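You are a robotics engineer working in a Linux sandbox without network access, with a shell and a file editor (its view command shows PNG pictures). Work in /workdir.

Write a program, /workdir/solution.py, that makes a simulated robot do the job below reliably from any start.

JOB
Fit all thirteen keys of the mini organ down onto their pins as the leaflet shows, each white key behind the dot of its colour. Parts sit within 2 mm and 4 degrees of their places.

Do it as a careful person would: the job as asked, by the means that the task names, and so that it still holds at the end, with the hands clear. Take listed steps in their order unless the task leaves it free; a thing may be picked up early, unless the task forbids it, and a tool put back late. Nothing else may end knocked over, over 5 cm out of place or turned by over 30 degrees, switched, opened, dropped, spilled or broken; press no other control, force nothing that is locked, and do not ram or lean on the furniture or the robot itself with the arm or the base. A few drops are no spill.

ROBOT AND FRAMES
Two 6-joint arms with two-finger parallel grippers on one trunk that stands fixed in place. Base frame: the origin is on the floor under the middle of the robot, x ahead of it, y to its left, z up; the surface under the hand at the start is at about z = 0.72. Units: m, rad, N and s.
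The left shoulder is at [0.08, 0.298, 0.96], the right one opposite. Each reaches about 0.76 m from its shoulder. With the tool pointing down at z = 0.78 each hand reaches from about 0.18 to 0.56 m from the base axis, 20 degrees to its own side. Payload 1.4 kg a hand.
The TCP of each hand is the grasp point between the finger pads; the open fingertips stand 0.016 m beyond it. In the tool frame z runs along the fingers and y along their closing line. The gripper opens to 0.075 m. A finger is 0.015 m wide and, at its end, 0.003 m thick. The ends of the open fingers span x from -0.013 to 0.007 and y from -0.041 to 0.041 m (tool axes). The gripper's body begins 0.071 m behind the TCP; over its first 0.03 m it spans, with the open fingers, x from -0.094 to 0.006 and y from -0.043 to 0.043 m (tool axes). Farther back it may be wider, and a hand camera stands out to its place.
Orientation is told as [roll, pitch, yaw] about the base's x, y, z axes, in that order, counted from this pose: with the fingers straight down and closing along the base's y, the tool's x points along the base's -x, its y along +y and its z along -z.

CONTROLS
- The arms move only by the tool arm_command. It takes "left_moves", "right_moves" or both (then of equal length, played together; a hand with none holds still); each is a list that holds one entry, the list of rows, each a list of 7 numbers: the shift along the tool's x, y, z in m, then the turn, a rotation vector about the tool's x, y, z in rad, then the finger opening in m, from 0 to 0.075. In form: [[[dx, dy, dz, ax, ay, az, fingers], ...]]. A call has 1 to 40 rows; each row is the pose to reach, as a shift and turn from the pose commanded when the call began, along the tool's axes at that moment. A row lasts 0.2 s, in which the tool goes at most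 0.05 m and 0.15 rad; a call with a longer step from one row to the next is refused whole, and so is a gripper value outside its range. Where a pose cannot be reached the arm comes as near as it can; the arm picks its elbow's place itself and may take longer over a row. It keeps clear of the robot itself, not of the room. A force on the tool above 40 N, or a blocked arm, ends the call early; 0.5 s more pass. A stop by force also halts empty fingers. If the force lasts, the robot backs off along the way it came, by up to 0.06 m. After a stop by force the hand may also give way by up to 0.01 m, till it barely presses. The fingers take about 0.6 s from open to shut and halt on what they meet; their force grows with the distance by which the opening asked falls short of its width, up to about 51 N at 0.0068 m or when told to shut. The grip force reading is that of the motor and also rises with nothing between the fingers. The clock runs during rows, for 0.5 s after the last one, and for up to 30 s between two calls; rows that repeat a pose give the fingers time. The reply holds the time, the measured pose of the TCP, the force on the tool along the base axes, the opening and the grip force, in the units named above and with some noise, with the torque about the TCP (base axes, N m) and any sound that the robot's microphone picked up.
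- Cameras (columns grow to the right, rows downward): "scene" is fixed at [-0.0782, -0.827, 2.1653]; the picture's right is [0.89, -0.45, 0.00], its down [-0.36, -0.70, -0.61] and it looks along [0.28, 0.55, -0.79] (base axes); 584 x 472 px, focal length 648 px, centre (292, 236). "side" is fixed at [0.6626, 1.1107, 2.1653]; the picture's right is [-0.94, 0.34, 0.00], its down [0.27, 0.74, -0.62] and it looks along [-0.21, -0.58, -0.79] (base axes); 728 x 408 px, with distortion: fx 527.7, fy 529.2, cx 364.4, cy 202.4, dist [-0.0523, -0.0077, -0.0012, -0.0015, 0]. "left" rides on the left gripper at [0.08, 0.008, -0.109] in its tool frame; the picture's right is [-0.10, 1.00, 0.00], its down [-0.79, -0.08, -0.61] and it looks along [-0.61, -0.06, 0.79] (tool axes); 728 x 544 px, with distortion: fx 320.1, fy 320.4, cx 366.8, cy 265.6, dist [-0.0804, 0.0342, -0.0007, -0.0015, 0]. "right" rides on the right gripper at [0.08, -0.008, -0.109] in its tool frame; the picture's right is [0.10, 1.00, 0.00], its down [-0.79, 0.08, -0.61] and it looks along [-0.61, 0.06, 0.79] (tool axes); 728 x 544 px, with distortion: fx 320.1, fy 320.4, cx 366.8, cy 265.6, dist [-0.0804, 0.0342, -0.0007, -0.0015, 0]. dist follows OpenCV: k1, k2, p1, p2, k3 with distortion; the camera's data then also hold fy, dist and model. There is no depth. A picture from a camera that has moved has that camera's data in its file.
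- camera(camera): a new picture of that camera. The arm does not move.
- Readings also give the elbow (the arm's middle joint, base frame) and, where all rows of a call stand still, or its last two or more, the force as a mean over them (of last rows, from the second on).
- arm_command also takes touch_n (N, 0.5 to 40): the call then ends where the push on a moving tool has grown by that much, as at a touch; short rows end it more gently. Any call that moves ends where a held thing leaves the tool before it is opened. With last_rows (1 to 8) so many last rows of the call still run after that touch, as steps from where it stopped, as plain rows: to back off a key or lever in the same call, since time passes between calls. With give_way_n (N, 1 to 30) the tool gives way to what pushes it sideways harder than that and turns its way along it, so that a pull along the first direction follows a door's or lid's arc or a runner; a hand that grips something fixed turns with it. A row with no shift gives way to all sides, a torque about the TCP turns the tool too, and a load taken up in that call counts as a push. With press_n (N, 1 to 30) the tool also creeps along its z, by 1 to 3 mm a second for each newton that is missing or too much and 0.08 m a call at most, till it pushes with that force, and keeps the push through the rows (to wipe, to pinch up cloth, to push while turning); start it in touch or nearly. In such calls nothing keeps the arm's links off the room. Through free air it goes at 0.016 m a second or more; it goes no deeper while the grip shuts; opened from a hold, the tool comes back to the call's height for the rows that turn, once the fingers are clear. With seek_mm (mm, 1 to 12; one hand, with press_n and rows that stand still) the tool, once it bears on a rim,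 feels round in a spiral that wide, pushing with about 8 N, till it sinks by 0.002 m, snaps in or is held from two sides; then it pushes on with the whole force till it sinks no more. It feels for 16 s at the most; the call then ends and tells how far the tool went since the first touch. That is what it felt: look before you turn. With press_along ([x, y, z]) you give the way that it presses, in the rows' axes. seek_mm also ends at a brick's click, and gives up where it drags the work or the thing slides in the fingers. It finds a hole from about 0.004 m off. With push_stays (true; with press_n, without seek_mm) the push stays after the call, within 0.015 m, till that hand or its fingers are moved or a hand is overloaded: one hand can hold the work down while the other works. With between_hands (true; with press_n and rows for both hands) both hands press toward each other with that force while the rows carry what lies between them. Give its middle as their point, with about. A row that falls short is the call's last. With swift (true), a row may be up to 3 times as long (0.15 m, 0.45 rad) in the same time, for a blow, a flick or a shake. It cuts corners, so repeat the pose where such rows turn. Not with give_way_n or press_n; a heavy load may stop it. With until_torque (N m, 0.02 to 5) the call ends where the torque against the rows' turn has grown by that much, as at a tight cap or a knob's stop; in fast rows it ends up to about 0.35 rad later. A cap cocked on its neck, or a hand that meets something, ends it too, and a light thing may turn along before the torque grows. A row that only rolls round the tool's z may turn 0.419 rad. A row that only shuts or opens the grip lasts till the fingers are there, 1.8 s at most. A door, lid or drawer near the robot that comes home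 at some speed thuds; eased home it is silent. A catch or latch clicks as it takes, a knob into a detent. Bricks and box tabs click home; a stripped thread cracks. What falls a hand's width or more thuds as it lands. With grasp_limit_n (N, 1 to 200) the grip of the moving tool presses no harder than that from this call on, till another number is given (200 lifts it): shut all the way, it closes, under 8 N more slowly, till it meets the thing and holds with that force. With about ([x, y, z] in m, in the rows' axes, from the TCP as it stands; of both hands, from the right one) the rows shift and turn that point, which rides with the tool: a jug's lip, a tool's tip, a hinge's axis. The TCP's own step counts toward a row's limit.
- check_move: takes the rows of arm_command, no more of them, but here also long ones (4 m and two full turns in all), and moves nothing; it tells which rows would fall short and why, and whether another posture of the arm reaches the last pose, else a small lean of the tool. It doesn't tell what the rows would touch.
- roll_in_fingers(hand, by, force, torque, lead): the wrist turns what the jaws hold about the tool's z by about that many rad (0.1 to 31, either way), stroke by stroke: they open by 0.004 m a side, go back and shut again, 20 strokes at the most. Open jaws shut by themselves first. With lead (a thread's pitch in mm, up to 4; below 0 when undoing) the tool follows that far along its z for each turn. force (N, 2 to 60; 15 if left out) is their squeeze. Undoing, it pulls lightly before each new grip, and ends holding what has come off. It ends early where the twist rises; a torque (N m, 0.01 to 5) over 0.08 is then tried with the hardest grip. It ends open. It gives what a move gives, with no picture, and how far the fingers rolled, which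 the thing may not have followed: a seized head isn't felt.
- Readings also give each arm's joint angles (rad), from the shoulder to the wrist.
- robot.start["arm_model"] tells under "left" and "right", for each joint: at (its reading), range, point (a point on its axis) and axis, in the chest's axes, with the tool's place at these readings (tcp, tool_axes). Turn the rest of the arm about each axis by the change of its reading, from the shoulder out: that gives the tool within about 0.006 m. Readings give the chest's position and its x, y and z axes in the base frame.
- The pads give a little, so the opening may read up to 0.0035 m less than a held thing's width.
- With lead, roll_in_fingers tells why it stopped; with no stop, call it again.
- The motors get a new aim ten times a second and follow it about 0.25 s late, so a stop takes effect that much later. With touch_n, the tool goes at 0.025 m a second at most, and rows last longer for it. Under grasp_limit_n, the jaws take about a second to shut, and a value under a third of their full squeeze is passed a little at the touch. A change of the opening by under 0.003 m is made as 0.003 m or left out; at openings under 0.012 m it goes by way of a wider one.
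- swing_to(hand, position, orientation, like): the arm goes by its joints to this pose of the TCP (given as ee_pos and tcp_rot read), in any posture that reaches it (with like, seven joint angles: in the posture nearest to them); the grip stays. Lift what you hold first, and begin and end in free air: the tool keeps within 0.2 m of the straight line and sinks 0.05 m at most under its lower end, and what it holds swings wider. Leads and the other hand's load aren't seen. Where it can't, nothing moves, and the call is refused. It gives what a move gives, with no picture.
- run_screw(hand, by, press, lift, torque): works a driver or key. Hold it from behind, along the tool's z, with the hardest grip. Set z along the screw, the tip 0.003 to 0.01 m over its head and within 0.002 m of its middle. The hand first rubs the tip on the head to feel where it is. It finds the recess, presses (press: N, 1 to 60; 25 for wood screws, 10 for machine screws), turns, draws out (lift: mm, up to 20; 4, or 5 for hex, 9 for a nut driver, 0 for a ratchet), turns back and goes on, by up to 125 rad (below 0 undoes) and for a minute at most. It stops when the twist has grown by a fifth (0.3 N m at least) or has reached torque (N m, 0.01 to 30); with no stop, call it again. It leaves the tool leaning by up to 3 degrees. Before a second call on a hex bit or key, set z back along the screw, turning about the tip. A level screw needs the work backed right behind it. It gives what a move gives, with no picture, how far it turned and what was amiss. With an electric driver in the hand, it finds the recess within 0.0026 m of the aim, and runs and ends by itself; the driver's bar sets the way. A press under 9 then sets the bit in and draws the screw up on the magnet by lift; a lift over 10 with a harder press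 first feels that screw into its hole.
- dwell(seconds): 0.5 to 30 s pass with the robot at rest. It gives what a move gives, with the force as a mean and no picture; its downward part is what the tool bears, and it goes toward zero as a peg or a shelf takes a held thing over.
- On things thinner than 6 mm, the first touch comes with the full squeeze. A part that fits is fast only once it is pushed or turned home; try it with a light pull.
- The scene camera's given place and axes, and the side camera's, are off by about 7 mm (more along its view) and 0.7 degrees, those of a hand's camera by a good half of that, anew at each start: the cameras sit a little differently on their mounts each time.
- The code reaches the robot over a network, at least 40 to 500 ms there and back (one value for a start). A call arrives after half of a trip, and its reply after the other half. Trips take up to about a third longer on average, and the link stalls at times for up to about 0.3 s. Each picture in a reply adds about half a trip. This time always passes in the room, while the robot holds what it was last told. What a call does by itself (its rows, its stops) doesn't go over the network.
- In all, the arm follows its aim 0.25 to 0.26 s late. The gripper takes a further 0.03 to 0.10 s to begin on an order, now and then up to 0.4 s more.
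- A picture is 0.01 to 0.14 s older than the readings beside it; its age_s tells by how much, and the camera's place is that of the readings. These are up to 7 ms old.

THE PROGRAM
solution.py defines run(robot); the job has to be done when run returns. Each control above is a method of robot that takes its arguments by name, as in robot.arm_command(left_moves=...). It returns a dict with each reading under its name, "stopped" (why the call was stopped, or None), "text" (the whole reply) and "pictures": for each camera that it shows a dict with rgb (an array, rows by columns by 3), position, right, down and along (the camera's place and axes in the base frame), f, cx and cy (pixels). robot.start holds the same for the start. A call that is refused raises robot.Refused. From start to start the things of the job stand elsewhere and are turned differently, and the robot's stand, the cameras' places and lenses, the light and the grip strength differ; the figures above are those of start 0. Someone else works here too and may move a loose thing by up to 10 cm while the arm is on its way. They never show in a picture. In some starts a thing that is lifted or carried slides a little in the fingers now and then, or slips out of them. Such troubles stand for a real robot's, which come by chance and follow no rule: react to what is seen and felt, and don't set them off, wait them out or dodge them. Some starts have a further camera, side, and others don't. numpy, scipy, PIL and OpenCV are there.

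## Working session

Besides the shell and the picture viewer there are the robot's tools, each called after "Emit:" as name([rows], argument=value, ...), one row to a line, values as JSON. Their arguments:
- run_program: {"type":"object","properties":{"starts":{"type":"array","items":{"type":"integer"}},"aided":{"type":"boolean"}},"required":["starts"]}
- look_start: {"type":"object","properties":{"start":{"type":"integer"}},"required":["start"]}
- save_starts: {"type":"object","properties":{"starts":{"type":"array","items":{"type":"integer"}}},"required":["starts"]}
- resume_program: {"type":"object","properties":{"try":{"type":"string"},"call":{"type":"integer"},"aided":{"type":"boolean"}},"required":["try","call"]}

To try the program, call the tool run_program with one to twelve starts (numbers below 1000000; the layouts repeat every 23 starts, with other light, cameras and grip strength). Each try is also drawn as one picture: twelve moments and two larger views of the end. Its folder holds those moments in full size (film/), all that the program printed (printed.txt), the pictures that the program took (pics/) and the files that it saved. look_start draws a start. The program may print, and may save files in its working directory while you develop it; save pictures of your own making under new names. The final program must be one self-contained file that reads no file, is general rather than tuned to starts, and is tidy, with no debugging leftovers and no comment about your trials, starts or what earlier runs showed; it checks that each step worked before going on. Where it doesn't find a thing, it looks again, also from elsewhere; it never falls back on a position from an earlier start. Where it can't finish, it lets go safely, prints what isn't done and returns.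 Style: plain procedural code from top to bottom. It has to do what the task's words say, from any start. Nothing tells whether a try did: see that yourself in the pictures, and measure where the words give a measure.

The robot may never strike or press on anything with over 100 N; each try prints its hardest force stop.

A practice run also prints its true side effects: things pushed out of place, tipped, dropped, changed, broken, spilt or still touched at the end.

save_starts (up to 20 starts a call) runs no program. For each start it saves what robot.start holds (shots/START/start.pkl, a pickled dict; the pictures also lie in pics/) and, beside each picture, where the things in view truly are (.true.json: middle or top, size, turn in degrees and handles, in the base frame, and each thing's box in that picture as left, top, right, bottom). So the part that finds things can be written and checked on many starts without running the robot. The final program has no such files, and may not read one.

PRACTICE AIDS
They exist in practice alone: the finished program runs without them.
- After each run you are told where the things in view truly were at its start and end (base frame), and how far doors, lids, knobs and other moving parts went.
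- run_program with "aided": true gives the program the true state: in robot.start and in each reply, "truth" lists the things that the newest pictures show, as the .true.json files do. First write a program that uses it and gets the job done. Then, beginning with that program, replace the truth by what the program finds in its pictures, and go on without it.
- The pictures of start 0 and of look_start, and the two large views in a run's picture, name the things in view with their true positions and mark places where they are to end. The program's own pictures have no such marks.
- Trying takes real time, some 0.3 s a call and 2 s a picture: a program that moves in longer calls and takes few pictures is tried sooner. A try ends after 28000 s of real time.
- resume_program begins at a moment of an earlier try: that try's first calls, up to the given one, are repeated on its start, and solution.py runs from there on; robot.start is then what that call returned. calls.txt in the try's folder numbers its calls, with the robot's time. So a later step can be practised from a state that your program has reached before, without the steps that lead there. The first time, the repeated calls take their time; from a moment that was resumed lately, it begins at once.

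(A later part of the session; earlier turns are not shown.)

```bash
cd /workdir && cat src/e_*.py src/f_*.py
```

```text
# ---------------------------------------------------------------- finding the keys

LYING = spread(4, 4, 1.5, 0.5, 0.4, 5)
TUMBLED = spread(5, 4, 6, 14, 5, 5)
CELL = 3 * MM
# From log red, green and blue to redness, yellowness and brightness.
SHADES = np.array([[1, 0, 1 / 3], [-1, 1, 1 / 3], [0, -1, 1 / 3]])
WHITE_KEYS = [white_key(index) for index in range(len(DOTS))]
SHARP_KEY = sharp_key()
# Places to look at, ahead of and beside the frame's middle, and how far off the fingers stay.
SURVEY_LOOKS = [(-0.17, 0.07, 0.11), (0.05, 0.24, 0.17), (-0.15, 0.25, 0.16)]
FURTHER_LOOKS = [(-0.17, 0.01, 0.10), (-0.17, 0.15, 0.11), (-0.05, 0.2, 0.12), (-0.13, 0.35, 0.13), (0.05, 0.35, 0.13),
                 (0.14, 0.2, 0.15), (-0.24, 0.25, 0.13), (-0.24, 0.08, 0.13)]
NEARBY_LOOKS = [(0.03, 0.0, 0.19), (0.03, 0.07, 0.12), (0.03, -0.07, 0.12), (0.11, 0.0, 0.13), (-0.05, 0.0, 0.13)]


def solids_but(scene, thing):
    """The boxes that make up the frame and the keys, leaving one of them out."""
    return [(other['pose'], corners) for other in [scene['frame'], *scene['keys']]
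            if other is not thing and other['pose'] is not None for corners in other['boxes']]


def loose(keys):
    return [key for key in keys if not key['seated']]


def turned_round(T):
    return T @ pose(turn([0, 0, np.pi]), [0, 0, 0])


def spine(key, T, count=15):
    """Points along the middle of a key; T may be many poses."""
    along = np.linspace(-0.5, 0.5, count)[:, None] * key['length']
    return T[..., None, :2, 3] + along * T[..., None, :2, 0]


def distances(these, those):
    """From each of these points to the nearest of those."""
    return np.linalg.norm(these[..., None, :] - those, axis=-1).min(-1)


def colour_at(view, T, places):
    """Median colour at places on a thing, given in mm; not a number where the picture shows none of them."""
    points = mapped(inverse(view['pose']) @ T, np.array(places) * MM)
    points = points[in_picture(view, points)]
    if len(points) < len(places) / 3:
        return np.full(3, np.nan)
    return np.median(sample(view['image'], project(view, points)[None])[0], axis=0) + 1


def dot_misfits(view, T):
    """How far the dot of the white key at this pose is from each of the eight colours."""
    dot = colour_at(view, T, ring([-51.4, 0, 21], 5.6, ANY, 12)[:, :3] / MM)
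    white = colour_at(view, T, [(x, y, 21) for x in (-63, -40) for y in (-7, 7)])
    colours = np.array([colour for _, colour in DOTS]) / 245
    # Overexposure brightens a dot against its key, and blur makes it paler.
    looks = [pale + (1 - pale) * np.minimum(gain * colours, 256 / white)
             for gain in (1, 1.15, 1.3, 1.5)[:4 if white.max() > 230 else 2] for pale in (0, 0.1, 0.2, 0.3)]
    return np.linalg.norm(looks - dot / white, axis=2).min(0)


def looks_black(view, T):
    """Whether the top of a sharp at this pose is dark, and greyer than the desk around it."""
    top = np.log([colour_at(view, T, [(x + d, 0, 32.2) for d in (-4, 0, 4)]) for x in (-28, -12, 4, 20, 35)])
    top = top[~np.isnan(top[:, 0])] - np.log(colour_at(view, T, ring([0, 0, 0], 62, ANY, 40)[:, :3] / MM))
    return len(top) >= 3 and 0.03 < np.sort(top @ GREY)[1] < 0.65 and top.mean(1).max() < 0.85


def open_desk(view, frame, yaws):
    """Poses on the desk around the frame that the camera is near to and has in its picture."""
    x, y = frame['pose'][:2, 3]
    poses = desk_poses(np.arange(x - 0.38, x + 0.3, 4 * MM), np.arange(y - 0.5, y + 0.5, 4 * MM), [0.0])
    points = mapped(inverse(view['pose']), poses[:, :3, 3] + [0, 0, 0.02])
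    keep = (np.linalg.norm(points, axis=1) < 0.45) & in_picture(view, points)
    keep &= np.abs(mapped(inverse(frame['pose']), poses[:, :3, 3])).max(1) > 0.105
    return (poses[keep, None] @ desk_poses([0.0], [0.0], yaws) @ shift(z=-DESK)).reshape(-1, 4, 4)


def note_sighting(keys, key, view, T, quality):
    """Take this as where the key lies, unless a better sighting speaks against it."""
    score = 1 + quality - np.linalg.norm(T[:3, 3] - view['pose'][:3, 3])
    rivals = [other for other in loose(keys) if other['pose'] is not None
              and distances(spine(key, T), spine(other, other['pose'], 40)).min() < 9 * MM]
    if key['sharp']:
        spare = [other for other in rivals if other['sharp']] or [other for other in loose(keys) if other['sharp']]
        key = min(spare, key=lambda other: other['score'])
    if all(score > other['score'] for other in rivals + [key]):
        for other in rivals:
            other.update(pose=None, score=0.0)
        key.update(pose=T, score=score)


def note_white_key(view, T, keys):
    """Tell by its dot and its outline which white key lies at this pose."""
    misfits, sightings = dot_misfits(view, T), []
    for key in loose(keys[:len(DOTS)]):
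        if misfits[key['index']] < min(0.3, misfits.min() + 0.15):
            result = search(view, key['edges'], levelled(T), LYING / [2, 2, 1, 1, 1, 2], tries=1)
            if result['support'] > 0.7 and result['count'] > 55:
                sightings.append((result['support'] - misfits[key['index']], key, result['pose']))
    if sightings:
        quality, key, T = max(sightings, key=lambda sighting: sighting[0])
        note_sighting(keys, key, view, T, quality)


def spot_white_keys(view, frame, keys):
    edges = WHITE_KEYS[1]['edges']
    head, to_head = edges[edges[:, 0] < -19 * MM], shift(-45 * MM)
    poses = open_desk(view, frame, np.arange(0, 360, 12) * DEG)
    for T in peaks(poses, rate(view, placed_edges(head[::3], inverse(to_head)), poses, 3.5 * MM), 0.015, 24):
        result = search(view, head, T @ inverse(to_head), LYING, tries=1)
        if result['support'] > 0.6:
            note_white_key(view, result['pose'], keys)


def sharps_at(keys, T):
    return [key for key in loose(keys) if key['sharp'] and key['pose'] is not None
            and np.linalg.norm(key['pose'][:3, 3] - T[:3, 3]) < 12 * MM]


def spot_sharps(view, frame, keys):
    """Note the sharps that show. Which way round each lies is settled by all its sightings together."""
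    edges, poses = SHARP_KEY['edges'], open_desk(view, frame, np.arange(0, 180, 8) * DEG)
    for T in peaks(poses, rate(view, edges[::3], poses, 3 * MM), 0.012, 30):
        T = levelled(search(view, edges, T, LYING * [2, 1, 1, 1, 1, 1], tries=1)['pose'])
        ways = [search(view, edges, way, LYING / [2, 2, 1, 1, 1, 2.5], tries=1) for way in (T, turned_round(T))]
        best = max(ways, key=merit_of)
        if best['support'] > 0.5 and best['count'] > 45 and looks_black(view, best['pose']):
            lead = merit_of(ways[0]) - merit_of(ways[1])
            lead += sum(key['lead'] * key['pose'][:3, 0] @ T[:3, 0] for key in sharps_at(keys, T))
            note_sighting(keys, SHARP_KEY, view, ways[int(lead < 0)]['pose'], best['support'])
            for key in sharps_at(keys, T):
                agrees = lead * key['pose'][:3, 0] @ T[:3, 0] >= 0
                key.update(pose=key['pose'] if agrees else turned_round(key['pose']), lead=abs(lead))


def note_bare_desk(view, scene):
    """Vote for the cells of the desk that show in its own colour, and against the others."""
    points = mapped(inverse(view['pose']), scene['cells'].reshape(-1, 3))
    seen = in_picture(view, points) & (np.linalg.norm(points, axis=1) < 0.45)
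    pixels = project(view, points).reshape(*scene['votes'].shape, 2)
    shades = np.log(sample(cv2.GaussianBlur(view['image'], (0, 0), 1.2), pixels).reshape(-1, 3) + 4) @ SHADES
    x, y, _ = mapped(inverse(scene['frame']['pose']), scene['cells'].reshape(-1, 3)).T
    mostly_desk = seen & (np.abs(x + 0.06) < 0.18) & (np.abs(y) < 0.32) & (np.maximum(np.abs(x), np.abs(y)) > 0.12)
    if mostly_desk.sum() > 1000:
        shades -= np.median(shades[mostly_desk], axis=0)
        bare = np.all((shades > [-0.11, -0.2, -1.0]) & (shades < [0.2, 0.3, 0.6]), axis=1)
        scene['votes'] += (seen * np.where(bare, 1, -0.6)).reshape(scene['votes'].shape)


def nearer_hand(scene, place):
    return min(scene['hands'], key=lambda hand: np.linalg.norm(hand['pivots'][0][:2] - place) + 0.06 * hand['parked'])


def look_for_keys(scene, place, distance):
    """Look down at a place with the nearer hand, and note the keys that stand upright on the desk; gives the view."""
    hand = nearer_hand(scene, place)
    goal = viewpoint(hand, [*place, DESK], distance, pitch=0.15)
    if goal is None:
        return None
    travel(hand, goal, height=0.1, opening=0.0)
    view, frame, keys = look(hand), scene['frame'], scene['keys']
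    note_bare_desk(view, scene)
    if loose(keys[:len(DOTS)]):
        spot_white_keys(view, frame, keys)
    if loose(keys[len(DOTS):]):
        spot_sharps(view, frame, keys)
    log('survey', hand['name'], place, ' '.join('%s%.2f' % (key['name'][:3], key['score']) for key in keys if key['pose'] is not None and not key['seated']))
    return view


def around_frame(scene, looks):
    middle = scene['frame']['pose'][:2, 3]
    return [(middle + [x, side * y], distance) for side in (-1, 1) for x, y, distance in looks]


def survey(scene):
    """Find the keys, and map the desk around them."""
    x, y = scene['frame']['pose'][:2, 3]
    xs, ys = np.arange(x - 0.3, x + 0.2, CELL), np.arange(y - 0.45, y + 0.45, CELL)
    scene['cells'] = desk_poses(xs, ys, [0.0])[:, :3, 3].reshape(len(xs), len(ys), 3)
    scene['votes'] = np.zeros((len(xs), len(ys)))
    for place, distance in around_frame(scene, SURVEY_LOOKS):
        look_for_keys(scene, place, distance)
    for place, distance in around_frame(scene, FURTHER_LOOKS[:4]):
        if any(key['pose'] is None for key in scene['keys']):
            look_for_keys(scene, place, distance)
    # The floor can pass for desk, so nothing nearer than the nearest key counts as desk.
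    front = min([x - 0.1] + [spine(key, key['pose'])[:, 0].min() for key in scene['keys'] if key['pose'] is not None])
    scene['votes'][xs < front - 0.01] = -np.inf


def cell_index(scene, points):
    index = ((points - scene['cells'][0, 0, :2]) / CELL).round().astype(int)
    return tuple(np.moveaxis(np.clip(index, 0, np.array(scene['votes'].shape) - 1), -1, 0))


def relief(scene, key):
    """How high the other things stand over each cell of the desk."""
    heights = np.zeros(scene['votes'].shape)
    for place, corners in solids_but(scene, key) + [(scene['frame']['pose'], box(-103, 103, -109, 109, 23))]:
        inside = mapped(inverse(place), scene['cells'])[..., :2]
        covered = np.all((inside > corners[0, :2] - CELL / 2) & (inside < corners[1, :2] + CELL / 2), axis=2)
        heights[covered] = np.maximum(heights[covered], place[2, 3] + corners[1, 2] - DESK)
    return heights


def resting_poses(scene, key, place):
    """Poses around a place in which the key would rest on the desk or across what stands there."""
    steps = np.arange(-0.1, 0.1, 4.5 * MM)
    poses = desk_poses(place[0] + steps, place[1] + steps, np.arange(0, 360, 9) * DEG)
    under = cv2.dilate(relief(scene, key), np.ones((3, 3)))[cell_index(scene, spine(key, poses, 12))]
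    slopes = np.arange(-6, 7) * 0.07
    along = np.linspace(-0.5, 0.5, 12) * key['length']
    heights = np.array([(under - slope * along).max(1) for slope in slopes])
    poses[:, 2, 3] += heights.min(0)
    poses[:, :3, :3] = poses[:, :3, :3] @ np.array([turn([0, -np.arctan(slope), 0]) for slope in slopes])[heights.argmin(0)]
    return poses


def is_possible(scene, key, T):
    """Whether the key, at this pose of its own axes, would be over the desk and outside all other things."""
    core = mapped(T, np.linspace([-0.47, 0, 0], [0.47, 0, 0], 15) * key['length'] + [0, 0, key['height'] / 2])
    inside = core[:, 2] < DESK
    for place, corners in solids_but(scene, key):
        local = mapped(inverse(place), core)
        inside |= np.all((local > corners[0] - 2 * MM) & (local < corners[1] + 2 * MM), axis=1)
    return inside.sum() < 2


def spot_fallen(scene, key, view):
    """Fits of the key in any attitude near where it was last, the best first."""
    poses, edges = resting_poses(scene, key, key['last_pose'][:2, 3]), key['all_edges']
    poses = poses[in_picture(view, mapped(inverse(view['pose']), poses[:, :3, 3]))]
    rolls = [rolled_over(key, quarters) for quarters in range(4)]
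    shapes = [placed_edges(edges, roll) for roll in rolls]
    scores = np.max([rate(view, shape[shape[:, 11] > -0.5][::len(edges) // 80], poses, 3.5 * MM) for shape in shapes[:2]], axis=0)
    fits = []
    for T in peaks(poses, scores, 0.012, 14):
        for roll, shape in zip(rolls, shapes):
            for way in (T, turned_round(T)):
                result = search(view, shape, way, TUMBLED, tries=2)
                fits.append({**result, 'pose': result['pose'] @ roll})
    return sorted([fit for fit in fits if is_possible(scene, key, fit['pose'])], key=merit_of, reverse=True)


def note_fallen(scene, key, view):
    """Take the key to lie askew or on another face, if the picture shows it so."""
    fits = spot_fallen(scene, key, view)
    log('NOTE fallen', [('%.2f' % fit['support'], fit['count']) for fit in fits[:3]])
    if fits and fits[0]['support'] > 0.5 and fits[0]['count'] > 60:
        key.update(pose=fits[0]['pose'], fallen=True)
        key.update(min((described(key, quarters) for quarters in range(4)),
                       key=lambda way: tilt_of(way['pose']) + 0.3 * (way['quarters'] > 0)))
        log('NOTE lies', key['quarters'], mmdeg(key['pose']))


def lose_sight(key):
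    key.update(described(key, 0), last_pose=key['pose'], pose=None, score=0.0, lead=0.0, fallen=False, seated=False)


def find_key(scene, key):
    """Look until the key shows: first around where it was last, then all over the desk."""
    for other in scene['keys']:
        other['score'] *= 0.9
    for x, y, distance in NEARBY_LOOKS if key['last_pose'] is not None else ():
        view = look_for_keys(scene, key['last_pose'][:2, 3] + [x, y], distance)
        if view is not None and key['pose'] is None:
            note_fallen(scene, key, view)
        if key['pose'] is not None:
            return
    for place, distance in around_frame(scene, SURVEY_LOOKS + FURTHER_LOOKS):
        look_for_keys(scene, place, distance)
        if key['pose'] is not None:
            return
    raise Trouble(f'the {key["name"]} is nowhere to be seen')


def organ_edges(scene):
    """The edges of the frame and of the keys that are in it."""
    seated = [placed_edges(key['edges_in_frame'], key['seat']) for key in scene['keys'] if key['seated']]
    return np.vstack([scene['frame']['edges'], *seated])


def note_frame(scene, T):
    scene['frame'].update(pose=T, lost=False)
    for key in scene['keys']:
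        if key['seated']:
            key['pose'] = T @ key['seat']


def find_frame(scene):
    """Look for the frame from higher up, around where it was."""
    old = scene['frame']['pose']
    steps, edges = np.arange(-0.12, 0.12, 0.005), organ_edges(scene)
    poses = desk_poses(old[0, 3] + steps, old[1, 3] + steps[::2], yaw_of(old) + np.arange(-30, 31, 6) * DEG)
    for x, y, distance in NEARBY_LOOKS:
        hand = next((hand for hand in scene['hands'] if not hand['parked']), scene['hands'][0])
        goal = viewpoint(hand, mapped(old, [x - 0.05, y, 0.02]), distance)
        if goal is None:
            continue
        travel(hand, goal, height=0.1)
        view = look(hand)
        solids = [(key['pose'], corners) for key in scene['keys'] if key['seated'] for corners in key['boxes']]
        result = spot_frame(view, edges[unhidden(view, mapped(old, edges[:, :3]), solids)], poses)
        if result:
            return note_frame(scene, result['pose'])
    raise Trouble('the key frame is nowhere to be seen')


# ---------------------------------------------------------------- choosing a hand, a grip and a place

PAD_WIDTH = 14 * MM
# A hand gains reach by leaning outward and by taking the key nearer to its end; it keeps off the
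# shelf by leaning inward. All of that is awkward, as is a straight elbow. The measure is rad of lean.
LEANS = np.arange(-0.4, 0.71, 0.05)
GRIP_COSTS = (0, 0.1, 0.2, 0.2, 0.25)
CROWDED_COST = 0.7
STRAIN_COST = 0.6
EASY_ENOUGH = 0.6


def sides_at(key, x):
    """Where the right and the left side of a key are, at this place along it."""
    return next(corners[:, 1] for corners in key['boxes'] if x <= corners[1, 0])


def crowded_places(scene, key):
    """Places along a key at which something else is in the way of a finger."""
    points = np.array([[x, side + way * gap * MM, key['height'] - key['grip_depth']]
                       for x in np.arange(-0.5, 0.5, 0.02) * key['length']
                       for side, way in zip(sides_at(key, x), (-1, 1)) for gap in (3, 6, 9, 12)])
    taken = np.zeros(len(points), bool)
    for place, corners in solids_but(scene, key):
        inside = mapped(inverse(place) @ key['pose'], points)
        taken |= np.all((inside > corners[0]) & (inside < corners[1]), axis=1)
    return points[taken, 0]


def is_crowded(key, grip):
    return np.any(np.abs(key['crowded'] - mapped(grip, [-PAD_WIDTH / 2, 0, 0])[0]) < 11 * MM)


def grips_for(key, backwards):
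    """Poses of the fingertips, in the key's frame, that hold it by the top of its sides; easiest first."""
    grips = []
    for lean in LEANS:
        choices = len(key['grips']) if len(key['crowded']) else 2 if lean > 0.1 else 1
        for x, extra in zip(key['grips'][:choices], GRIP_COSTS):
            x = 2 * key['balance'] - x if backwards else x
            depth = key['grip_depth'] - PAD_WIDTH * np.sin(max(-lean, 0))
            grip = tool_pose([x, sides_at(key, x).mean(), key['height'] - depth], -lean, np.pi * backwards)
            grips.append((abs(lean) + extra + CROWDED_COST * is_crowded(key, grip), grip))
    return sorted(grips, key=lambda grip: grip[0])


def easiest_grip(hand, key, poses, backwards=False):
    """How awkward it is at best for the hand to hold the key at, and over, all these poses, and that grip."""
    best = np.inf, None
    for cost, grip in grips_for(key, backwards):
        worst = 0
        for goal in (shift(z=height) @ T @ grip for height in (0, 0.05) for T in poses):
            if cost + worst < best[0]:
                worst = max(worst, STRAIN_COST * strain(hand, goal))
        if cost + worst < best[0]:
            best = cost + worst, grip
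    return best


def rough_cost(hand, these, those, backwards=False):
    """An estimate of that for many pairs of poses, from the least and the most lean that each allows."""
    least, most = -np.inf, np.inf
    for poses in (these, those):
        arm, heading = poses[..., :2, 3] - hand['pivots'][0][:2], poses[..., :2, 0] * (-1 if backwards else 1)
        distance = np.linalg.norm(arm, axis=-1)
        facing = (heading * arm).sum(-1) / distance
        outward = np.minimum((distance - 0.46) / (0.25 * np.maximum(facing, 0.01)), 5)
        least = np.maximum(least, np.where((facing > -0.25) & (distance > 0.17), outward, 5))
        most = np.minimum(most, np.interp(poses[..., 0, 3] - 0.09 * heading[..., 0], [0.18, 0.2, 0.25], [-0.2, 0, 0.9]))
    return np.maximum(np.maximum(least, -most), 0) + 3 * np.maximum(least - most, 0)


def mark_vacated(scene, key):
    near = distances(scene['cells'][..., :2], spine(key, key['pose'])) < 22 * MM
    scene['votes'][near & np.isfinite(scene['votes'])] = 2


def free_spots(scene, key):
    """Poses on bare desk at which the key can be laid, and how awkward it would be to go on from each."""
    cells, frame = scene['cells'], scene['frame']
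    free = scene['votes'] > 0
    for place, corners in solids_but(scene, key) + [(frame['pose'], box(-110, 110, -112, 112, 0))]:
        inside = mapped(inverse(place), cells)[..., :2]
        free &= ~np.all((inside > corners[0, :2] - CELL / 2) & (inside < corners[1, :2] + CELL / 2), axis=2)
    room = cv2.distanceTransform(np.pad(free, 1).astype(np.uint8), cv2.DIST_L2, 5)[1:-1, 1:-1] * CELL
    spots = desk_poses(cells[::3, 0, 0], cells[0, ::3, 1], np.arange(0, 360, 12) * DEG)
    index = np.clip(((spine(key, spots, 12) - cells[0, 0, :2]) / CELL).round().astype(int), 0, np.array(room.shape) - 1)
    room = room[index[..., 0], index[..., 1]].min(1)
    spots, room = spots[room > 21 * MM], room[room > 21 * MM]
    seat = frame['pose'] @ key['seat']
    onward = np.min([rough_cost(hand, spots, seat) for hand in scene['hands']], axis=0)
    way = np.linalg.norm(spots[:, :3, 3] - key['pose'][:3, 3], axis=1)
    return spots, onward + 12 * np.maximum(36 * MM - room, 0) + 0.3 * way


def plan_move(scene, key):
    """The hand and the grip for a key, and a spot to lay it at first if it had better not go straight to its seat."""
    hands, seat = scene['hands'], scene['frame']['pose'] @ key['seat']
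    mark_vacated(scene, key)
    key['crowded'] = crowded_places(scene, key)
    direct = [easiest_grip(hand, key, [key['pose'], seat]) for hand in hands]
    easier = int(direct[1][0] < direct[0][0])
    cost, grip = direct[easier]
    if cost > EASY_ENOUGH:
        spots, onward = free_spots(scene, key)
        ways = [(hand, backwards) for hand in hands for backwards in (False, True)
                if easiest_grip(hand, key, [key['pose']], backwards)[0] < cost - 0.1]
        costs = np.array([onward + 0.5 * rough_cost(hand, spots, key['pose'], backwards) for hand, backwards in ways])
        for _ in range(40):
            if costs.min(initial=np.inf) >= cost + 0.4:
                break
            way, index = np.unravel_index(costs.argmin(), costs.shape)
            (hand, backwards), spot = ways[way], spots[index]
            there, first_grip = easiest_grip(hand, key, [key['pose'], spot], backwards)
            if there < cost - 0.1 and any(easiest_grip(other, key, [spot, seat])[0] < cost - 0.1 for other in hands):
                return hand, first_grip, spot
            costs[way, np.abs((spots - spot)[:, :2] @ np.diag([0.1, 0, 0, 1])).max((1, 2)) < 0.025] = np.inf
    if grip is None:
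        raise Trouble(f'no hand can take the {key["name"]} to its seat')
    return hands[easier], grip, None
```

```bash
cd /workdir && cat src/g_*.py src/z_*.py devhook.py; cat ed.py dv.py t34.py
```

```text
# ---------------------------------------------------------------- handling keys

CARRY_HEIGHT = 0.08
SLID = spread(2.5, 0.4, 1.2, 0.8, 2, 0.4)
SLID_FAR = spread(7, 0.5, 3, 1.2, 9, 0.5)
NUDGED = spread(0.8, 0.3, 0.8, 0.3, 1.2, 0.3)
# Aims beside a key's seat, tried in turn. Most are a little forward, since the back panel is close.
AIMS = np.array([(-0.7, 0), (-0.7, 0), (-1.7, 0), (0.4, 0), (-0.7, -0.9), (-0.7, 0.9)]) * MM


def settle(hand, goal, tolerance, tries=7):
    """Repeat a move until the readings show that the arm is there, to so many mm along the goal's axes."""
    for attempt in range(tries):
        move(hand, goal, step=3 * MM)
        miss = turn([0, 0, -tool_angles(goal)[2]]) @ (tip_pose(hand)[:3, 3] - goal[:3, 3])
        if np.all(np.abs(miss) < np.array(tolerance) * MM * 1.1 ** attempt):
            return


def is_holding(hand):
    return hand['key'] is not None and hand['gap'] > 6 * MM


def resight(scene, hand, key, leeway):
    """Make sure that the key still lies where it was seen, and measure its pose from here."""
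    view = look(hand)
    result = search(view, key['edges'], key['pose'], leeway, solids_but(scene, key))
    if key['sharp']:
        found = result['support'] > (0.42 if looks_black(view, result['pose']) else 0.52)
    else:
        misfits = dot_misfits(view, result['pose'])
        log('dot', key['index'], misfits)
        found = result['support'] > 0.7 and not misfits[key['index']] > 0.15 + 2 * misfits.min()
    log('resight', key['name'], found, '%.2f %d' % (result['support'], result['count']), mmdeg(inverse(key['pose']) @ result['pose']))
    if not found or result['count'] < 25:
        lose_sight(key)
        raise Trouble(f'the {key["name"]} is not where it was')
    key['pose'] = result['pose']


def watch_held(hand, view, edges, grip, closely=False):
    """How the key sits in the fingers, as the picture shows it. Unless watched closely, it may have slid far."""
    tip = view['pose'] @ hand['tip']
    expected = tip @ inverse(grip)
    result = search(view, edges, expected, NUDGED if closely else SLID, tries=1 if closely else 4)
    if not closely:
        slid = search(view, edges, expected, SLID_FAR, tries=16)
        if merit_of(slid) > 1.15 * merit_of(result) + 2:
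            log('NOTE slid far', merit_of(slid), merit_of(result))
            result = slid
    log('held', '%.2f %d' % (result['support'], result['count']), mmdeg(inverse(expected) @ result['pose']))
    return inverse(result['pose']) @ tip


def watch_frame(scene, view):
    """Measure where the frame is as this camera sees it."""
    frame = scene['frame']
    result = search(view, organ_edges(scene), frame['pose'], spread(2, 2.5, 1.5, 0.3, 0.3, 0.4), solids_but(scene, frame), tries=2)
    log('frame', '%.2f %d' % (result['support'], result['count']), mmdeg(inverse(frame['pose']) @ result['pose']))
    if result['support'] < 0.5:
        frame['lost'] = True
        raise Trouble('the key frame is not where it was')
    note_frame(scene, result['pose'])


def peering(hand, goal):
    """The pose, leaning inward as far as it takes for the camera to see past the shelf."""
    roll, pitch, yaw = tool_angles(goal)
    for lean in np.arange(pitch, 0.5, 0.05):
        leaning = tool_pose(goal[:3, 3], lean, yaw, roll)
        q = joints_for(hand, leaning)
        if q is None:
            break
        goal = leaning
        if mapped(chain_pose(hand, q)[0], hand['mount'][:3, 3])[0] > SHELF_FRONT + 14 * MM:
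            break
    return goal


def pick(scene, hand, key, grip):
    """Look at the key from ever nearer, take it and lift it."""
    width, depth = np.ptp(sides_at(key, grip[0, 3])), key['grip_depth']

    def over(height):
        return within_reach(hand, shift(z=height) @ key['pose'] @ grip)

    room = 6 if is_crowded(key, grip) else 10 if key['sharp'] else 14
    travel(hand, peering(hand, over(0.05)), opening=width + room * MM)
    resight(scene, hand, key, spread(5, 5, 2, 0.4, 0.4, 4))
    move(hand, peering(hand, over(depth + 12 * MM)), step=0.01)
    resight(scene, hand, key, spread(2, 2, 1, 0.2, 0.2, 1.5))
    settle(hand, over(depth + 3 * MM), (3, 1.8, 3))
    settle(hand, over(0), (3, 2.5, 1.2))
    taken = inverse(key['pose']) @ tip_pose(hand)
    log('at grip', mmdeg(taken @ inverse(grip)))
    if taken[2, 3] > grip[2, 3] + 2.5 * MM:
        raise Trouble(f'the fingers do not get down beside the {key["name"]}')
    set_fingers(hand, 0.0)
    log('shut', rd(hand))
    if not -3.5 * MM < hand['gap'] - width < 2 * MM:
        set_fingers(hand, width + 12 * MM)
        lose_sight(key)
        raise Trouble(f'the fingers missed the {key["name"]}')
    hand['key'], hand['grip'] = key, shift(taken[0, 3] - grip[0, 3], 0, taken[2, 3] - grip[2, 3]) @ grip
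    raise_to(hand, CARRY_HEIGHT)


def let_go(hand, room):
    key, hand['key'] = hand['key'], None
    key['pose'] = tip_pose(hand) @ inverse(hand['grip'])
    set_fingers(hand, hand['gap'] + room)


def lay_down(hand, spot):
    key = hand['key']
    travel(hand, shift(z=0.04) @ spot @ hand['grip'], CARRY_HEIGHT)
    hand['grip'] = watch_held(hand, look(hand), key['edges'], hand['grip'])
    move(hand, shift(z=8 * MM) @ spot @ hand['grip'], step=8 * MM)
    move(hand, shift(z=-4 * MM) @ spot @ hand['grip'], step=2 * MM, touching=True)
    let_go(hand, 11 * MM)
    log('laid', mmdeg(inverse(spot) @ key['pose']))
    key['pose'] = levelled(key['pose'])
    raise_to(hand, 0.06)


def lower_at(scene, hand, aim):
    """Lower the held key by small steps, steering by the camera; tells whether both pins got well inside it."""
    key, frame = hand['key'], scene['frame']
    seat = key['seat'] @ key['seeming']
    # A sharp is first held over the fronts of the white keys, against which it shows well.
    forward = (22 - 30 * tool_angles(hand['grip'])[1]) * MM if key['sharp'] else 0
    travel(hand, within_reach(hand, frame['pose'] @ shift(-forward, 0, 40 * MM) @ seat @ hand['grip']), CARRY_HEIGHT)
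    view = look(hand)
    grip = hand['grip'] = watch_held(hand, view, key['edges_in_frame'], hand['grip'])
    asked, stalls = 40 * MM, 0
    for _ in range(14):
        if not is_holding(hand):
            raise Trouble(f'the {key["name"]} slipped out')
        key['pose'] = view['pose'] @ hand['tip'] @ inverse(grip)
        watch_frame(scene, view)
        offset = inverse(frame['pose'] @ seat) @ key['pose']
        holes = mapped(offset, key['pins']) - key['pins']
        height, aside = holes[:, 2].max(), np.abs(holes[:, :2] - aim).max()
        log('    key at', mmdeg(inverse(frame['pose'] @ key['seat']) @ key['pose']), 'asked %.1f' % (asked * 1e3), rd(hand), tru(key))
        stalls = stalls + 1 if asked < 24 * MM and height > asked + 3.5 * MM else 0
        if height < 9.5 * MM or (stalls > 1 and height < 12.5 * MM):
            return True
        if stalls > (0 if height > 14 * MM and aside > 2 * MM else 1 if height > 13.5 * MM else 2):
            break
        if height > 30 * MM or (height > 22.5 * MM and aside > 1.4 * MM):
            heights = [max(height, 26 * MM), 26 * MM]
        else:
            heights = [height + 0.5 * MM, height - 7 * MM]
        asked = heights[-1]
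        place = aim if height > 13 * MM else holes[:, :2].mean(0)
        goals = [within_reach(hand, frame['pose'] @ shift(*place, z) @ seat @ grip) for z in heights]
        move(hand, *goals, step=(4 if height > 30 * MM else 1.7) * MM, touching=asked < 24 * MM)
        view = look(hand)
        if not key['sharp']:
            grip = watch_held(hand, view, key['edges'], grip, closely=True)
    log('NOTE blocked')
    move(hand, within_reach(hand, shift(z=20 * MM) @ tip_pose(hand)), step=5 * MM, touching=True)
    return False


def set_on_pins(scene, hand):
    key = hand['key']
    if not any(lower_at(scene, hand, aim) for aim in AIMS):
        if key['sharp']:
            hand['grip'] = turned_round(np.eye(4)) @ hand['grip']
        raise Trouble(f'the {key["name"]} does not go onto its pins')
    let_go(hand, 6.5 * MM)
    key.update(seated=True, hand=hand)


def pressing_pose(hand, frame, key):
    """Where the fingertips touch a seated key, in the frame: as near to the middle of its pins as they reach."""
    for x in key['pins'][:, 0].mean() - np.arange(0, 0.05, 0.01):
        for lean in LEANS[LEANS > 0.09]:
            touch = key['seat'] @ tool_pose([x, sides_at(key, x).mean(), key['height']], -lean)
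            if all(strain(hand, shift(z=z) @ frame['pose'] @ touch) < 0.2 for z in (-0.012, 0.018)):
                return touch
    return key['seat'] @ tool_pose([*hand['grip'][:2, 3], key['height']], tool_angles(hand['grip'])[1])


def press_home(scene, key):
    """Press on the key with the shut fingers; where they come to rest tells whether it is down."""
    frame, hand = scene['frame'], key['hand']
    touch = pressing_pose(hand, frame, key)
    move(hand, within_reach(hand, shift(z=key['grip_depth'] + 8 * MM) @ tip_pose(hand)), step=6 * MM)
    set_fingers(hand, 0.0)
    move(hand, within_reach(hand, shift(z=20 * MM) @ frame['pose'] @ touch), step=0.015)
    settle(hand, within_reach(hand, shift(z=7 * MM) @ frame['pose'] @ touch), (4, 2, 4), tries=3)
    for push in (6 * MM, 12 * MM, 20 * MM):
        move(hand, within_reach(hand, shift(z=-push) @ frame['pose'] @ touch), step=2 * MM, touching=True)
        key['pose'] = frame['pose'] @ key['seat']
        watch_frame(scene, look(hand))
        rest = (inverse(frame['pose']) @ tip_pose(hand))[:3, 3] - touch[:3, 3]
        log('pressed', rest * 1e3, rd(hand))
        if rest[2] < 1.3 * MM:
            break
    raise_to(hand, 0.075)
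    if not -2.5 * MM < rest[2] < 1.3 * MM:
        raise Trouble(f'the {key["name"]} is not down on its pins')
    key['home'] = True


def put_aside(scene, hand):
    """Lay the held key on the nearest bare spot that this grip can reach."""
    key = hand['key']
    spots, costs = free_spots(scene, key)
    costs += rough_cost(hand, spots, spots, hand['grip'][0, 0] > 0)
    for spot in spots[np.argsort(costs)[:3000:5]]:
        if all(reachable(hand, shift(z=height) @ spot @ hand['grip']) for height in (0, 0.04)):
            return lay_down(hand, spot)
    raise Trouble(f'there is no room to lay down the {key["name"]}')


def free_hands(scene):
    """After a failed step, get the hands up and empty."""
    for hand in scene['hands']:
        if hand['key'] is not None:
            hand['key']['pose'] = tip_pose(hand) @ inverse(hand['grip'])
            if not is_holding(hand):
                lose_sight(hand['key'])
                hand['key'] = None
        raise_to(hand, 0.075)
        if scene['frame']['lost'] and not hand['parked']:
            find_frame(scene)
        if hand['key'] is not None:
            put_aside(scene, hand)


def bring_on(scene, key):
    """Take the key one stage further: to a handier spot, or onto its pins."""
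    if key['pose'] is None:
        find_key(scene, key)
    hand, grip, spot = plan_move(scene, key)
    log('=====', key['name'], hand['name'], 'pitch %.2f x %d' % (tool_angles(grip)[1], grip[0, 3] * 1e3), 'back' * int(grip[0, 0] > 0), '' if spot is None else ('->', spot[:2, 3], int(yaw_of(spot) / DEG)), 'NOTE crowded' * (len(key['crowded']) > 0))
    pick(scene, hand, key, grip)
    if spot is None:
        set_on_pins(scene, hand)
    else:
        lay_down(hand, spot)


def fit_key(scene, key):
    """Bring one key to its seat, going back as far as it takes whenever a step fails."""
    for _ in range(10):
        try:
            free_hands(scene)
            if not key['seated']:
                bring_on(scene, key)
            if key['seated']:
                return press_home(scene, key)
        except Trouble as trouble:
            log('TROUBLE', trouble)
    raise Trouble(f'the {key["name"]} is not in its place')


def make_scene(robot):
    left, right = make_hand(robot, 'left'), make_hand(robot, 'right')
    left['partner'], right['partner'] = right, left
    keys = [white_key(index) for index in range(len(DOTS))] + [sharp_key() for _ in SHARP_PLACES]
    return dict(hands=[left, right], frame=key_frame(), keys=keys)


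def prepare(scene):
    for hand in scene['hands']:
        calibrate(hand, scene['frame'])
    survey(scene)


def fit_all(scene):
    """The white keys from the left, then the sharps from the left."""
    whites, sharps = scene['keys'][:len(DOTS)], scene['keys'][len(DOTS):]
    for key in loose(whites):
        fit_key(scene, key)
    for place in SHARP_PLACES[5 - len(loose(sharps)):]:
        key = max(loose(sharps), key=lambda key: -np.inf if key['pose'] is None else key['pose'][1, 3])
        key['seat'] = shift(8.5 * MM, place * MM, FELT_TOP * MM)
        fit_key(scene, key)


def withdraw(scene):
    """Lay down whatever is still held and take both hands away."""
    for _ in range(4):
        try:
            free_hands(scene)
            for hand in scene['hands']:
                park(hand)
            return
        except Trouble as trouble:
            print(f'While withdrawing: {trouble}.')
            scene['frame']['lost'] = False


def run(robot):
    scene = make_scene(robot)
    try:
        prepare(scene)
        fit_all(scene)
    except Trouble as trouble:
        print(f'Giving up: {trouble}.')
    withdraw(scene)
    left_over = [key['name'] for key in scene['keys'] if not key['home']]
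    print('Not fitted: ' + ', '.join(left_over) + '.' if left_over else 'All thirteen keys are down on their pins.')


# ======== development hooks
import pickle,sys,time,traceback,glob,json,os
np.set_printoptions(precision=2,suppress=True,linewidth=200)
LOG=open('log.txt','w',buffering=1);DEV=dict(n=0,t0=time.time(),truth=None,calls=0,scene=None)
def log(*a): print('[%d]'%DEV['calls'],*a,file=LOG)
def mmdeg(T): return untwist(T)/[MM,MM,MM,DEG,DEG,DEG]
def strip(scene):
    ks=scene['keys'];ix=lambda k:None if k is None else [i for i,x in enumerate(ks) if x is k][0]
    return dict(hands=[{**{k:a for k,a in h.items() if k not in('robot','partner')},'key':ix(h['key'])} for h in scene['hands']],frame=scene['frame']['pose'],
        keys=[{k:a for k,a in t.items() if k in('pose','seat','score','last_pose','seated','home')} for t in ks])
_look=look
def look(hand):
    v=_look(hand)
    pickle.dump(dict(name=hand['name'],scene=strip(DEV['scene']),truth=DEV['truth']),open('v%04d.pkl'%DEV['calls'],'wb'))
    return v
KNOWN={}
def monitor():
    held=[h['key']['name'] for h in DEV['scene']['hands'] if h['key'] is not None]
    for t in DEV['truth'] or []:
        if 'size' not in t or not ('key' in t['name']): continue
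        x=np.r_[t['centre'],t['yaw']/1000,t.get('tilt',0)/1000];L=KNOWN.setdefault(t['name'],[])
        if not any(np.abs(x-y).max()<.0035 for y in L):
            if L and not(t['name'] in held and x[2]>.74 and x[4]<.006) and not(t['name']=='sharp key' and DEV['calls']<75) and not(x[4]<.002 and x[2]>.744 and abs(x[3]+.09)<.002): log('SEEN',t['name'],t['centre'],t['yaw'],'tilt',t.get('tilt'),'prev',(L[-1]*1000).round())
            L.append(x)
class Spy:
    def __init__(s,r): s.r=r;s.start=r.start;s.Refused=r.Refused
    def camera(s,camera):
        o=s.r.camera(camera=camera);DEV['truth']=o.get('truth');DEV['calls']+=1;monitor();return o
    def __getattr__(s,k):
        def f(**kw):
            DEV['calls']+=1;o=getattr(s.r,k)(**kw);DEV['last']=o
            odd=[k for k in o if not k.startswith(('left_','right_','chest')) and 'allow a turn' not in k and k not in('clock','text','stopped','pictures','truth','arm_model')]
            if odd: log('ODD',{k:str(o[k])[:200] for k in odd})
            if o.get('stopped'): log('STOP',o['stopped'])
            return o
        return f
def rd(h):
    L=DEV['last'];n=h['name'];return 'F %s gap %.1f'%(L[n+'_contact_force'],h['gap']*1e3)
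def tru(key):
    th=DEV['truth']
    if not th: return ''
    th=[t for t in (th['things'] if isinstance(th,dict) else th) if 'size' in t]
    f=[t for t in th if t['name']=='key frame'];k=[t for t in th if t['name']==key['name']]
    if f: DEV['tf']=f[0]
    if 'tf' not in DEV or not k: return ''
    tp=lambda t,dz:pose(turn([0,0,np.radians(t['yaw']+90)]),np.array(t['centre'])-[0,0,dz])
    F=tp(DEV['tf'],DEV['tf']['centre'][2]-DESK);mine=inverse(DEV['scene']['frame']['pose'])@key['pose']
    K=min((inverse(F)@tp(t,key['height']/2) for t in k),key=lambda K:np.linalg.norm(K[:3,3]-mine[:3,3]))
    return 'ERR '+str(np.r_[(mine[:3,3]-K[:3,3])*1e3,(yaw_of(mine)-yaw_of(K))/DEG].round(1))
_make_scene=make_scene
def make_scene(robot):
    DEV['scene']=_make_scene(robot);return DEV['scene']
_ns=note_sight
def note_sight(hand,frame,sights,view,result):
    log('cal',hand['name'],'%.2f %d'%(result['support'],result['count']),mmdeg(inverse(frame['pose'])@result['pose']));_ns(hand,frame,sights,view,result)
_fit_key=fit_key
def fit_key(scene,key):
    h=[h for h in scene['hands'] if not h['parked']] or scene['hands']
    if 'CHECKPOINTS' in globals(): send(h[0],[[0.0]*6+[float(h[0]['opening'])]])
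    pickle.dump({**strip(scene),'cells':scene['cells'],'votes':scene['votes']},open('state%04d.pkl'%DEV['calls'],'wb'));log('STATE',key['name'],'%.0fs'%(time.time()-DEV['t0']))
    _fit_key(scene,key)
def restore(robot,d,n):
    st=pickle.load(open('/workdir/runs/%s/state%04d.pkl'%(d,n),'rb'));DEV['calls']=n
    keys=[white_key(i) for i in range(8)]+[sharp_key() for _ in range(5)]
    for k,x in zip(keys,st['keys']): k.update({a:b for a,b in x.items() if a!='seat' or k['sharp']})
    hs=st['hands'];hs[0]['partner']=hs[1];hs[1]['partner']=hs[0]
    for h in hs: h['robot']=robot;note_reading(h,robot.start)
    frame=key_frame();frame['pose']=st['frame']
    DEV['scene']=dict(hands=hs,frame=frame,keys=keys,cells=st['cells'],votes=st['votes']);return DEV['scene']
_run=run
def run(robot):
    global make_scene,prepare
    robot=Spy(robot)
    if 'RESUME' in globals():
        make_scene=lambda r:restore(r,*RESUME);prepare=lambda s:None
    try: _run(robot)
    except Exception: log(traceback.format_exc());raise
    log('END',sum(k['home'] for k in DEV['scene']['keys']),'seated','%.0fs'%(time.time()-DEV['t0']))
def sub(f,a,b,n=1):
    f='/workdir/'+f;s=open(f).read();assert a in s,(f,a);open(f,'w').write(s.replace(a,b) if n==0 else s.replace(a,b,n))
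def between(f,a,b,new):
    f='/workdir/'+f;s=open(f).read();i=s.index(a);j=s.index(b,i) if b else len(s);open(f,'w').write(s[:i]+new+s[j:])
A,B,C,D,S,F,G,Z=['src/%s.py'%n for n in 'a_base b_shapes c_vision d_calib e_survey f_plan g_work z_run'.split()]
# offline helpers: loads the source parts into this namespace
import glob,pickle,json,sys
for f in sorted(glob.glob('/workdir/src/[a-z]_*.py')): exec(compile(open(f).read(),f,'exec'))
np.set_printoptions(precision=2,suppress=True,linewidth=200)
class FakeRobot:
    def __init__(s,st): s.start=st
def old_view(hand,f):
    d=pickle.load(open(f,'rb'));p=d['r']['pictures'][hand['name']];note_reading(hand,d['last'])
    hand['reading']=given_camera_pose(p)@inverse(hand['mount']);hand['q']=solve_joints(hand,hand['reading'],hand['q'],-.1)[0]
    return make_view(hand,p)
def show(view,items=(),scale=2,gamma=0.6,mask=False):
    im=cv2.resize((255*(np.clip(view['image'][...,::-1],0,255)/255.)**gamma).astype(np.uint8),None,fx=scale,fy=scale,interpolation=cv2.INTER_CUBIC)
    if mask:
        m=cv2.resize(view['clear'],None,fx=scale,fy=scale);cv2.drawContours(im,cv2.findContours(m,cv2.RETR_LIST,1)[0],-1,(0,255,0),1)
    for it in items:
        E,T=it[:2];ok=visible(view,E,T,it[2] if len(it)>2 else ())
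        for p in project(view,mapped(inverse(view['pose'])@T,E[ok,:3])): cv2.circle(im,tuple(int(round(((a+.5)*scale-.5)*16)) for a in p),14,(255,255,0),-1,cv2.LINE_AA,4)
    return cv2.rotate(im,cv2.ROTATE_180)
def grid(ims,out='/workdir/v/a.png',cols=2):
    ims=list(ims)
    while len(ims)%cols: ims.append(np.zeros_like(ims[0]))
    cv2.imwrite(out,np.vstack([np.hstack(ims[i:i+cols]) for i in range(0,len(ims),cols)]))
def all_truth(s):
    th={}
    for f in glob.glob(f'/workdir/shots/{s%23}/pics/000_*.true.json'):
        for t in json.load(open(f))['things']:
            if 'size' in t: th[(t['name'],tuple(t['centre']))]=t
    return list(th.values())
def tpose(t): return on_desk(t['centre'][0],t['centre'][1],np.radians(t['yaw']+90))
def mmdeg(T): return untwist(T)/[MM,MM,MM,DEG,DEG,DEG]
def load_old(run,n):
    d=pickle.load(open(f'/workdir/runs/{run}/v{n:03d}.pkl','rb'))
    h=d['hand'];K=d['view']['lens'];rgb=cv2.imdecode(d['rgb'],1)
    v=make_view(h,dict(rgb=rgb,f=K[0,0],fy=K[1,1],cx=K[0,2]+.5,cy=K[1,2]+.5,dist=d['view']['distortion']))
    return v,h,[{**key_frame(),'pose':d['things'][0]['pose']}],d
def log(*a): pass
def rd(h): return ''
def ref(run,n):
    fs=[f for f in sorted(glob.glob(rundir(run)+"/state*.pkl")) if int(f[-8:-4])<=n];st=pickle.load(open(fs[-1],"rb"));v,h,sc=load(run,n);sc.update(cells=st["cells"],votes=st["votes"]);return v,h,sc
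def rundir(run): return glob.glob(f'/workdir/runs/{run:03d}_*')[0] if isinstance(run,int) else '/workdir/runs/%03d_start%s'%(int(run.split('/')[0]),run.split('/')[1])
def load(run,n):
    """view, hand, scene at camera call n"""
    D=rundir(run);d=pickle.load(open(f'{D}/v{n:04d}.pkl','rb'));st=d['scene']
    keys=[white_key(i) for i in range(8)]+[sharp_key() for _ in range(5)]
    for k,x in zip(keys,st['keys']): k.update(x)
    for h in st['hands']: h['key']=None if h['key'] is None else keys[h['key']]
    h=[h for h in st['hands'] if h['name']==d['name']][0];f=picfile(D,n)
    p=json.load(open(f+'.json'));p['rgb']=cv2.imread(f+'.png')[...,::-1]
    return make_view(h,p),h,dict(hands=st['hands'],keys=keys,frame={**key_frame(),'pose':st['frame']},truth=d['truth'])
def views(run): return sorted(int(f[-8:-4]) for f in glob.glob(rundir(run)+'/v[0-9]*.pkl'))
def picfile(D,n):
    V=sorted(int(f[-8:-4]) for f in glob.glob(D+'/v[0-9]*.pkl'));P=sorted((f[:-4] for f in glob.glob(D+'/pics/*.png') if '/000_' not in f),key=lambda f:int(f.split('/')[-1].split('_')[0]))
    return P[len(P)-len(V)+V.index(n)]
def state(run,n=None):
    D=rundir(run);f=sorted(glob.glob(D+'/state*.pkl'))[-1] if n is None else f'{D}/state{n:04d}.pkl'
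    st=pickle.load(open(f,'rb'));keys=[white_key(i) for i in range(8)]+[sharp_key() for _ in range(5)]
    for k,x in zip(keys,st['keys']): k.update(x)
    return dict(hands=st['hands'],keys=keys,frame={**key_frame(),'pose':st['frame']},cells=st['cells'],votes=st['votes'])
from dv import *
import time
ims=[]
for n in (105,108,110):
    v,h,sc=ref('27/18',n);k=sc['keys'][1];t=time.time();f=spot_fallen(sc,k,v)
    print(time.time()-t)
    for r in f[:4]: print(round(r['support'],2),r['count'],mapped(r['pose'],[0,0,.0105])*1e3,Rotation.from_matrix(r['pose'][:3,:3]).as_euler('xyz',degrees=True))
    ims.append(show(v,[(k['all_edges'],f[0]['pose'])],scale=1)[200:])
grid(ims)
```

```bash
cd /workdir && python3 t34.py 2>&1 | head -30; cat x1.py | head -40
```

```text
5.70268988609314
0.67 121 [422.46 -14.92 761.75] [134.41  -5.14  -6.89]
0.58 91 [411.51  57.1  772.3 ] [67.34 -0.31 92.14]
0.51 89 [411.12  58.39 772.8 ] [-112.75   -0.52   91.98]
0.67 56 [410.04  58.14 777.63] [59.35 -0.44 92.5 ]
4.8554041385650635
0.77 131 [423.3  -14.15 762.03] [-49.22  -4.54  -6.77]
0.75 128 [423.36 -14.44 761.57] [-49.25  -4.98  -6.49]
0.47 82 [424.04  -9.7  757.57] [-14.08  -5.29  -6.17]
0.45 71 [424.34 -10.37 756.79] [165.2   -5.77  -5.86]
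4.912700891494751
0.6 96 [426.91 -15.74 760.78] [-42.98  -6.79  -6.53]
0.52 83 [425.72 -15.81 765.57] [-57.36  -3.52  -6.15]
0.55 59 [420.42  39.91 770.68] [-121.01    4.92   89.96]
0.61 51 [419.67  38.52 770.96] [63.38  4.1  90.16]
def fit_all(scene):
    L,R=scene['hands']
    park(L);park(R)
    c=np.array([.36,0.0,.87])
    for apart in (0.028,):
        gl=tool_pose(c+[apart/2-.007,0,0],0,0,-45*DEG)@shift(z=-.004);gr=tool_pose(c-[apart/2+.007,0,0],0,0,45*DEG)@shift(z=-.004)
        log('NOTE',joints_for(L,gl),joints_for(R,gr))
        travel(L,gl,opening=.021)
        move(R,gr@shift(z=-.1),opening=.036)
        for d in (.06,.04,.025,.012,0):
            try: move(R,gr@shift(z=-d),step=.006)
            except Trouble as t: log('TROUBLE',t)
            log('NOTE',d,rd(R));look(R)
        look(L)
        set_fingers(R,.012);set_fingers(L,.045);look(R)
        move(L,gl@shift(z=-.08),step=.01);look(R)
```

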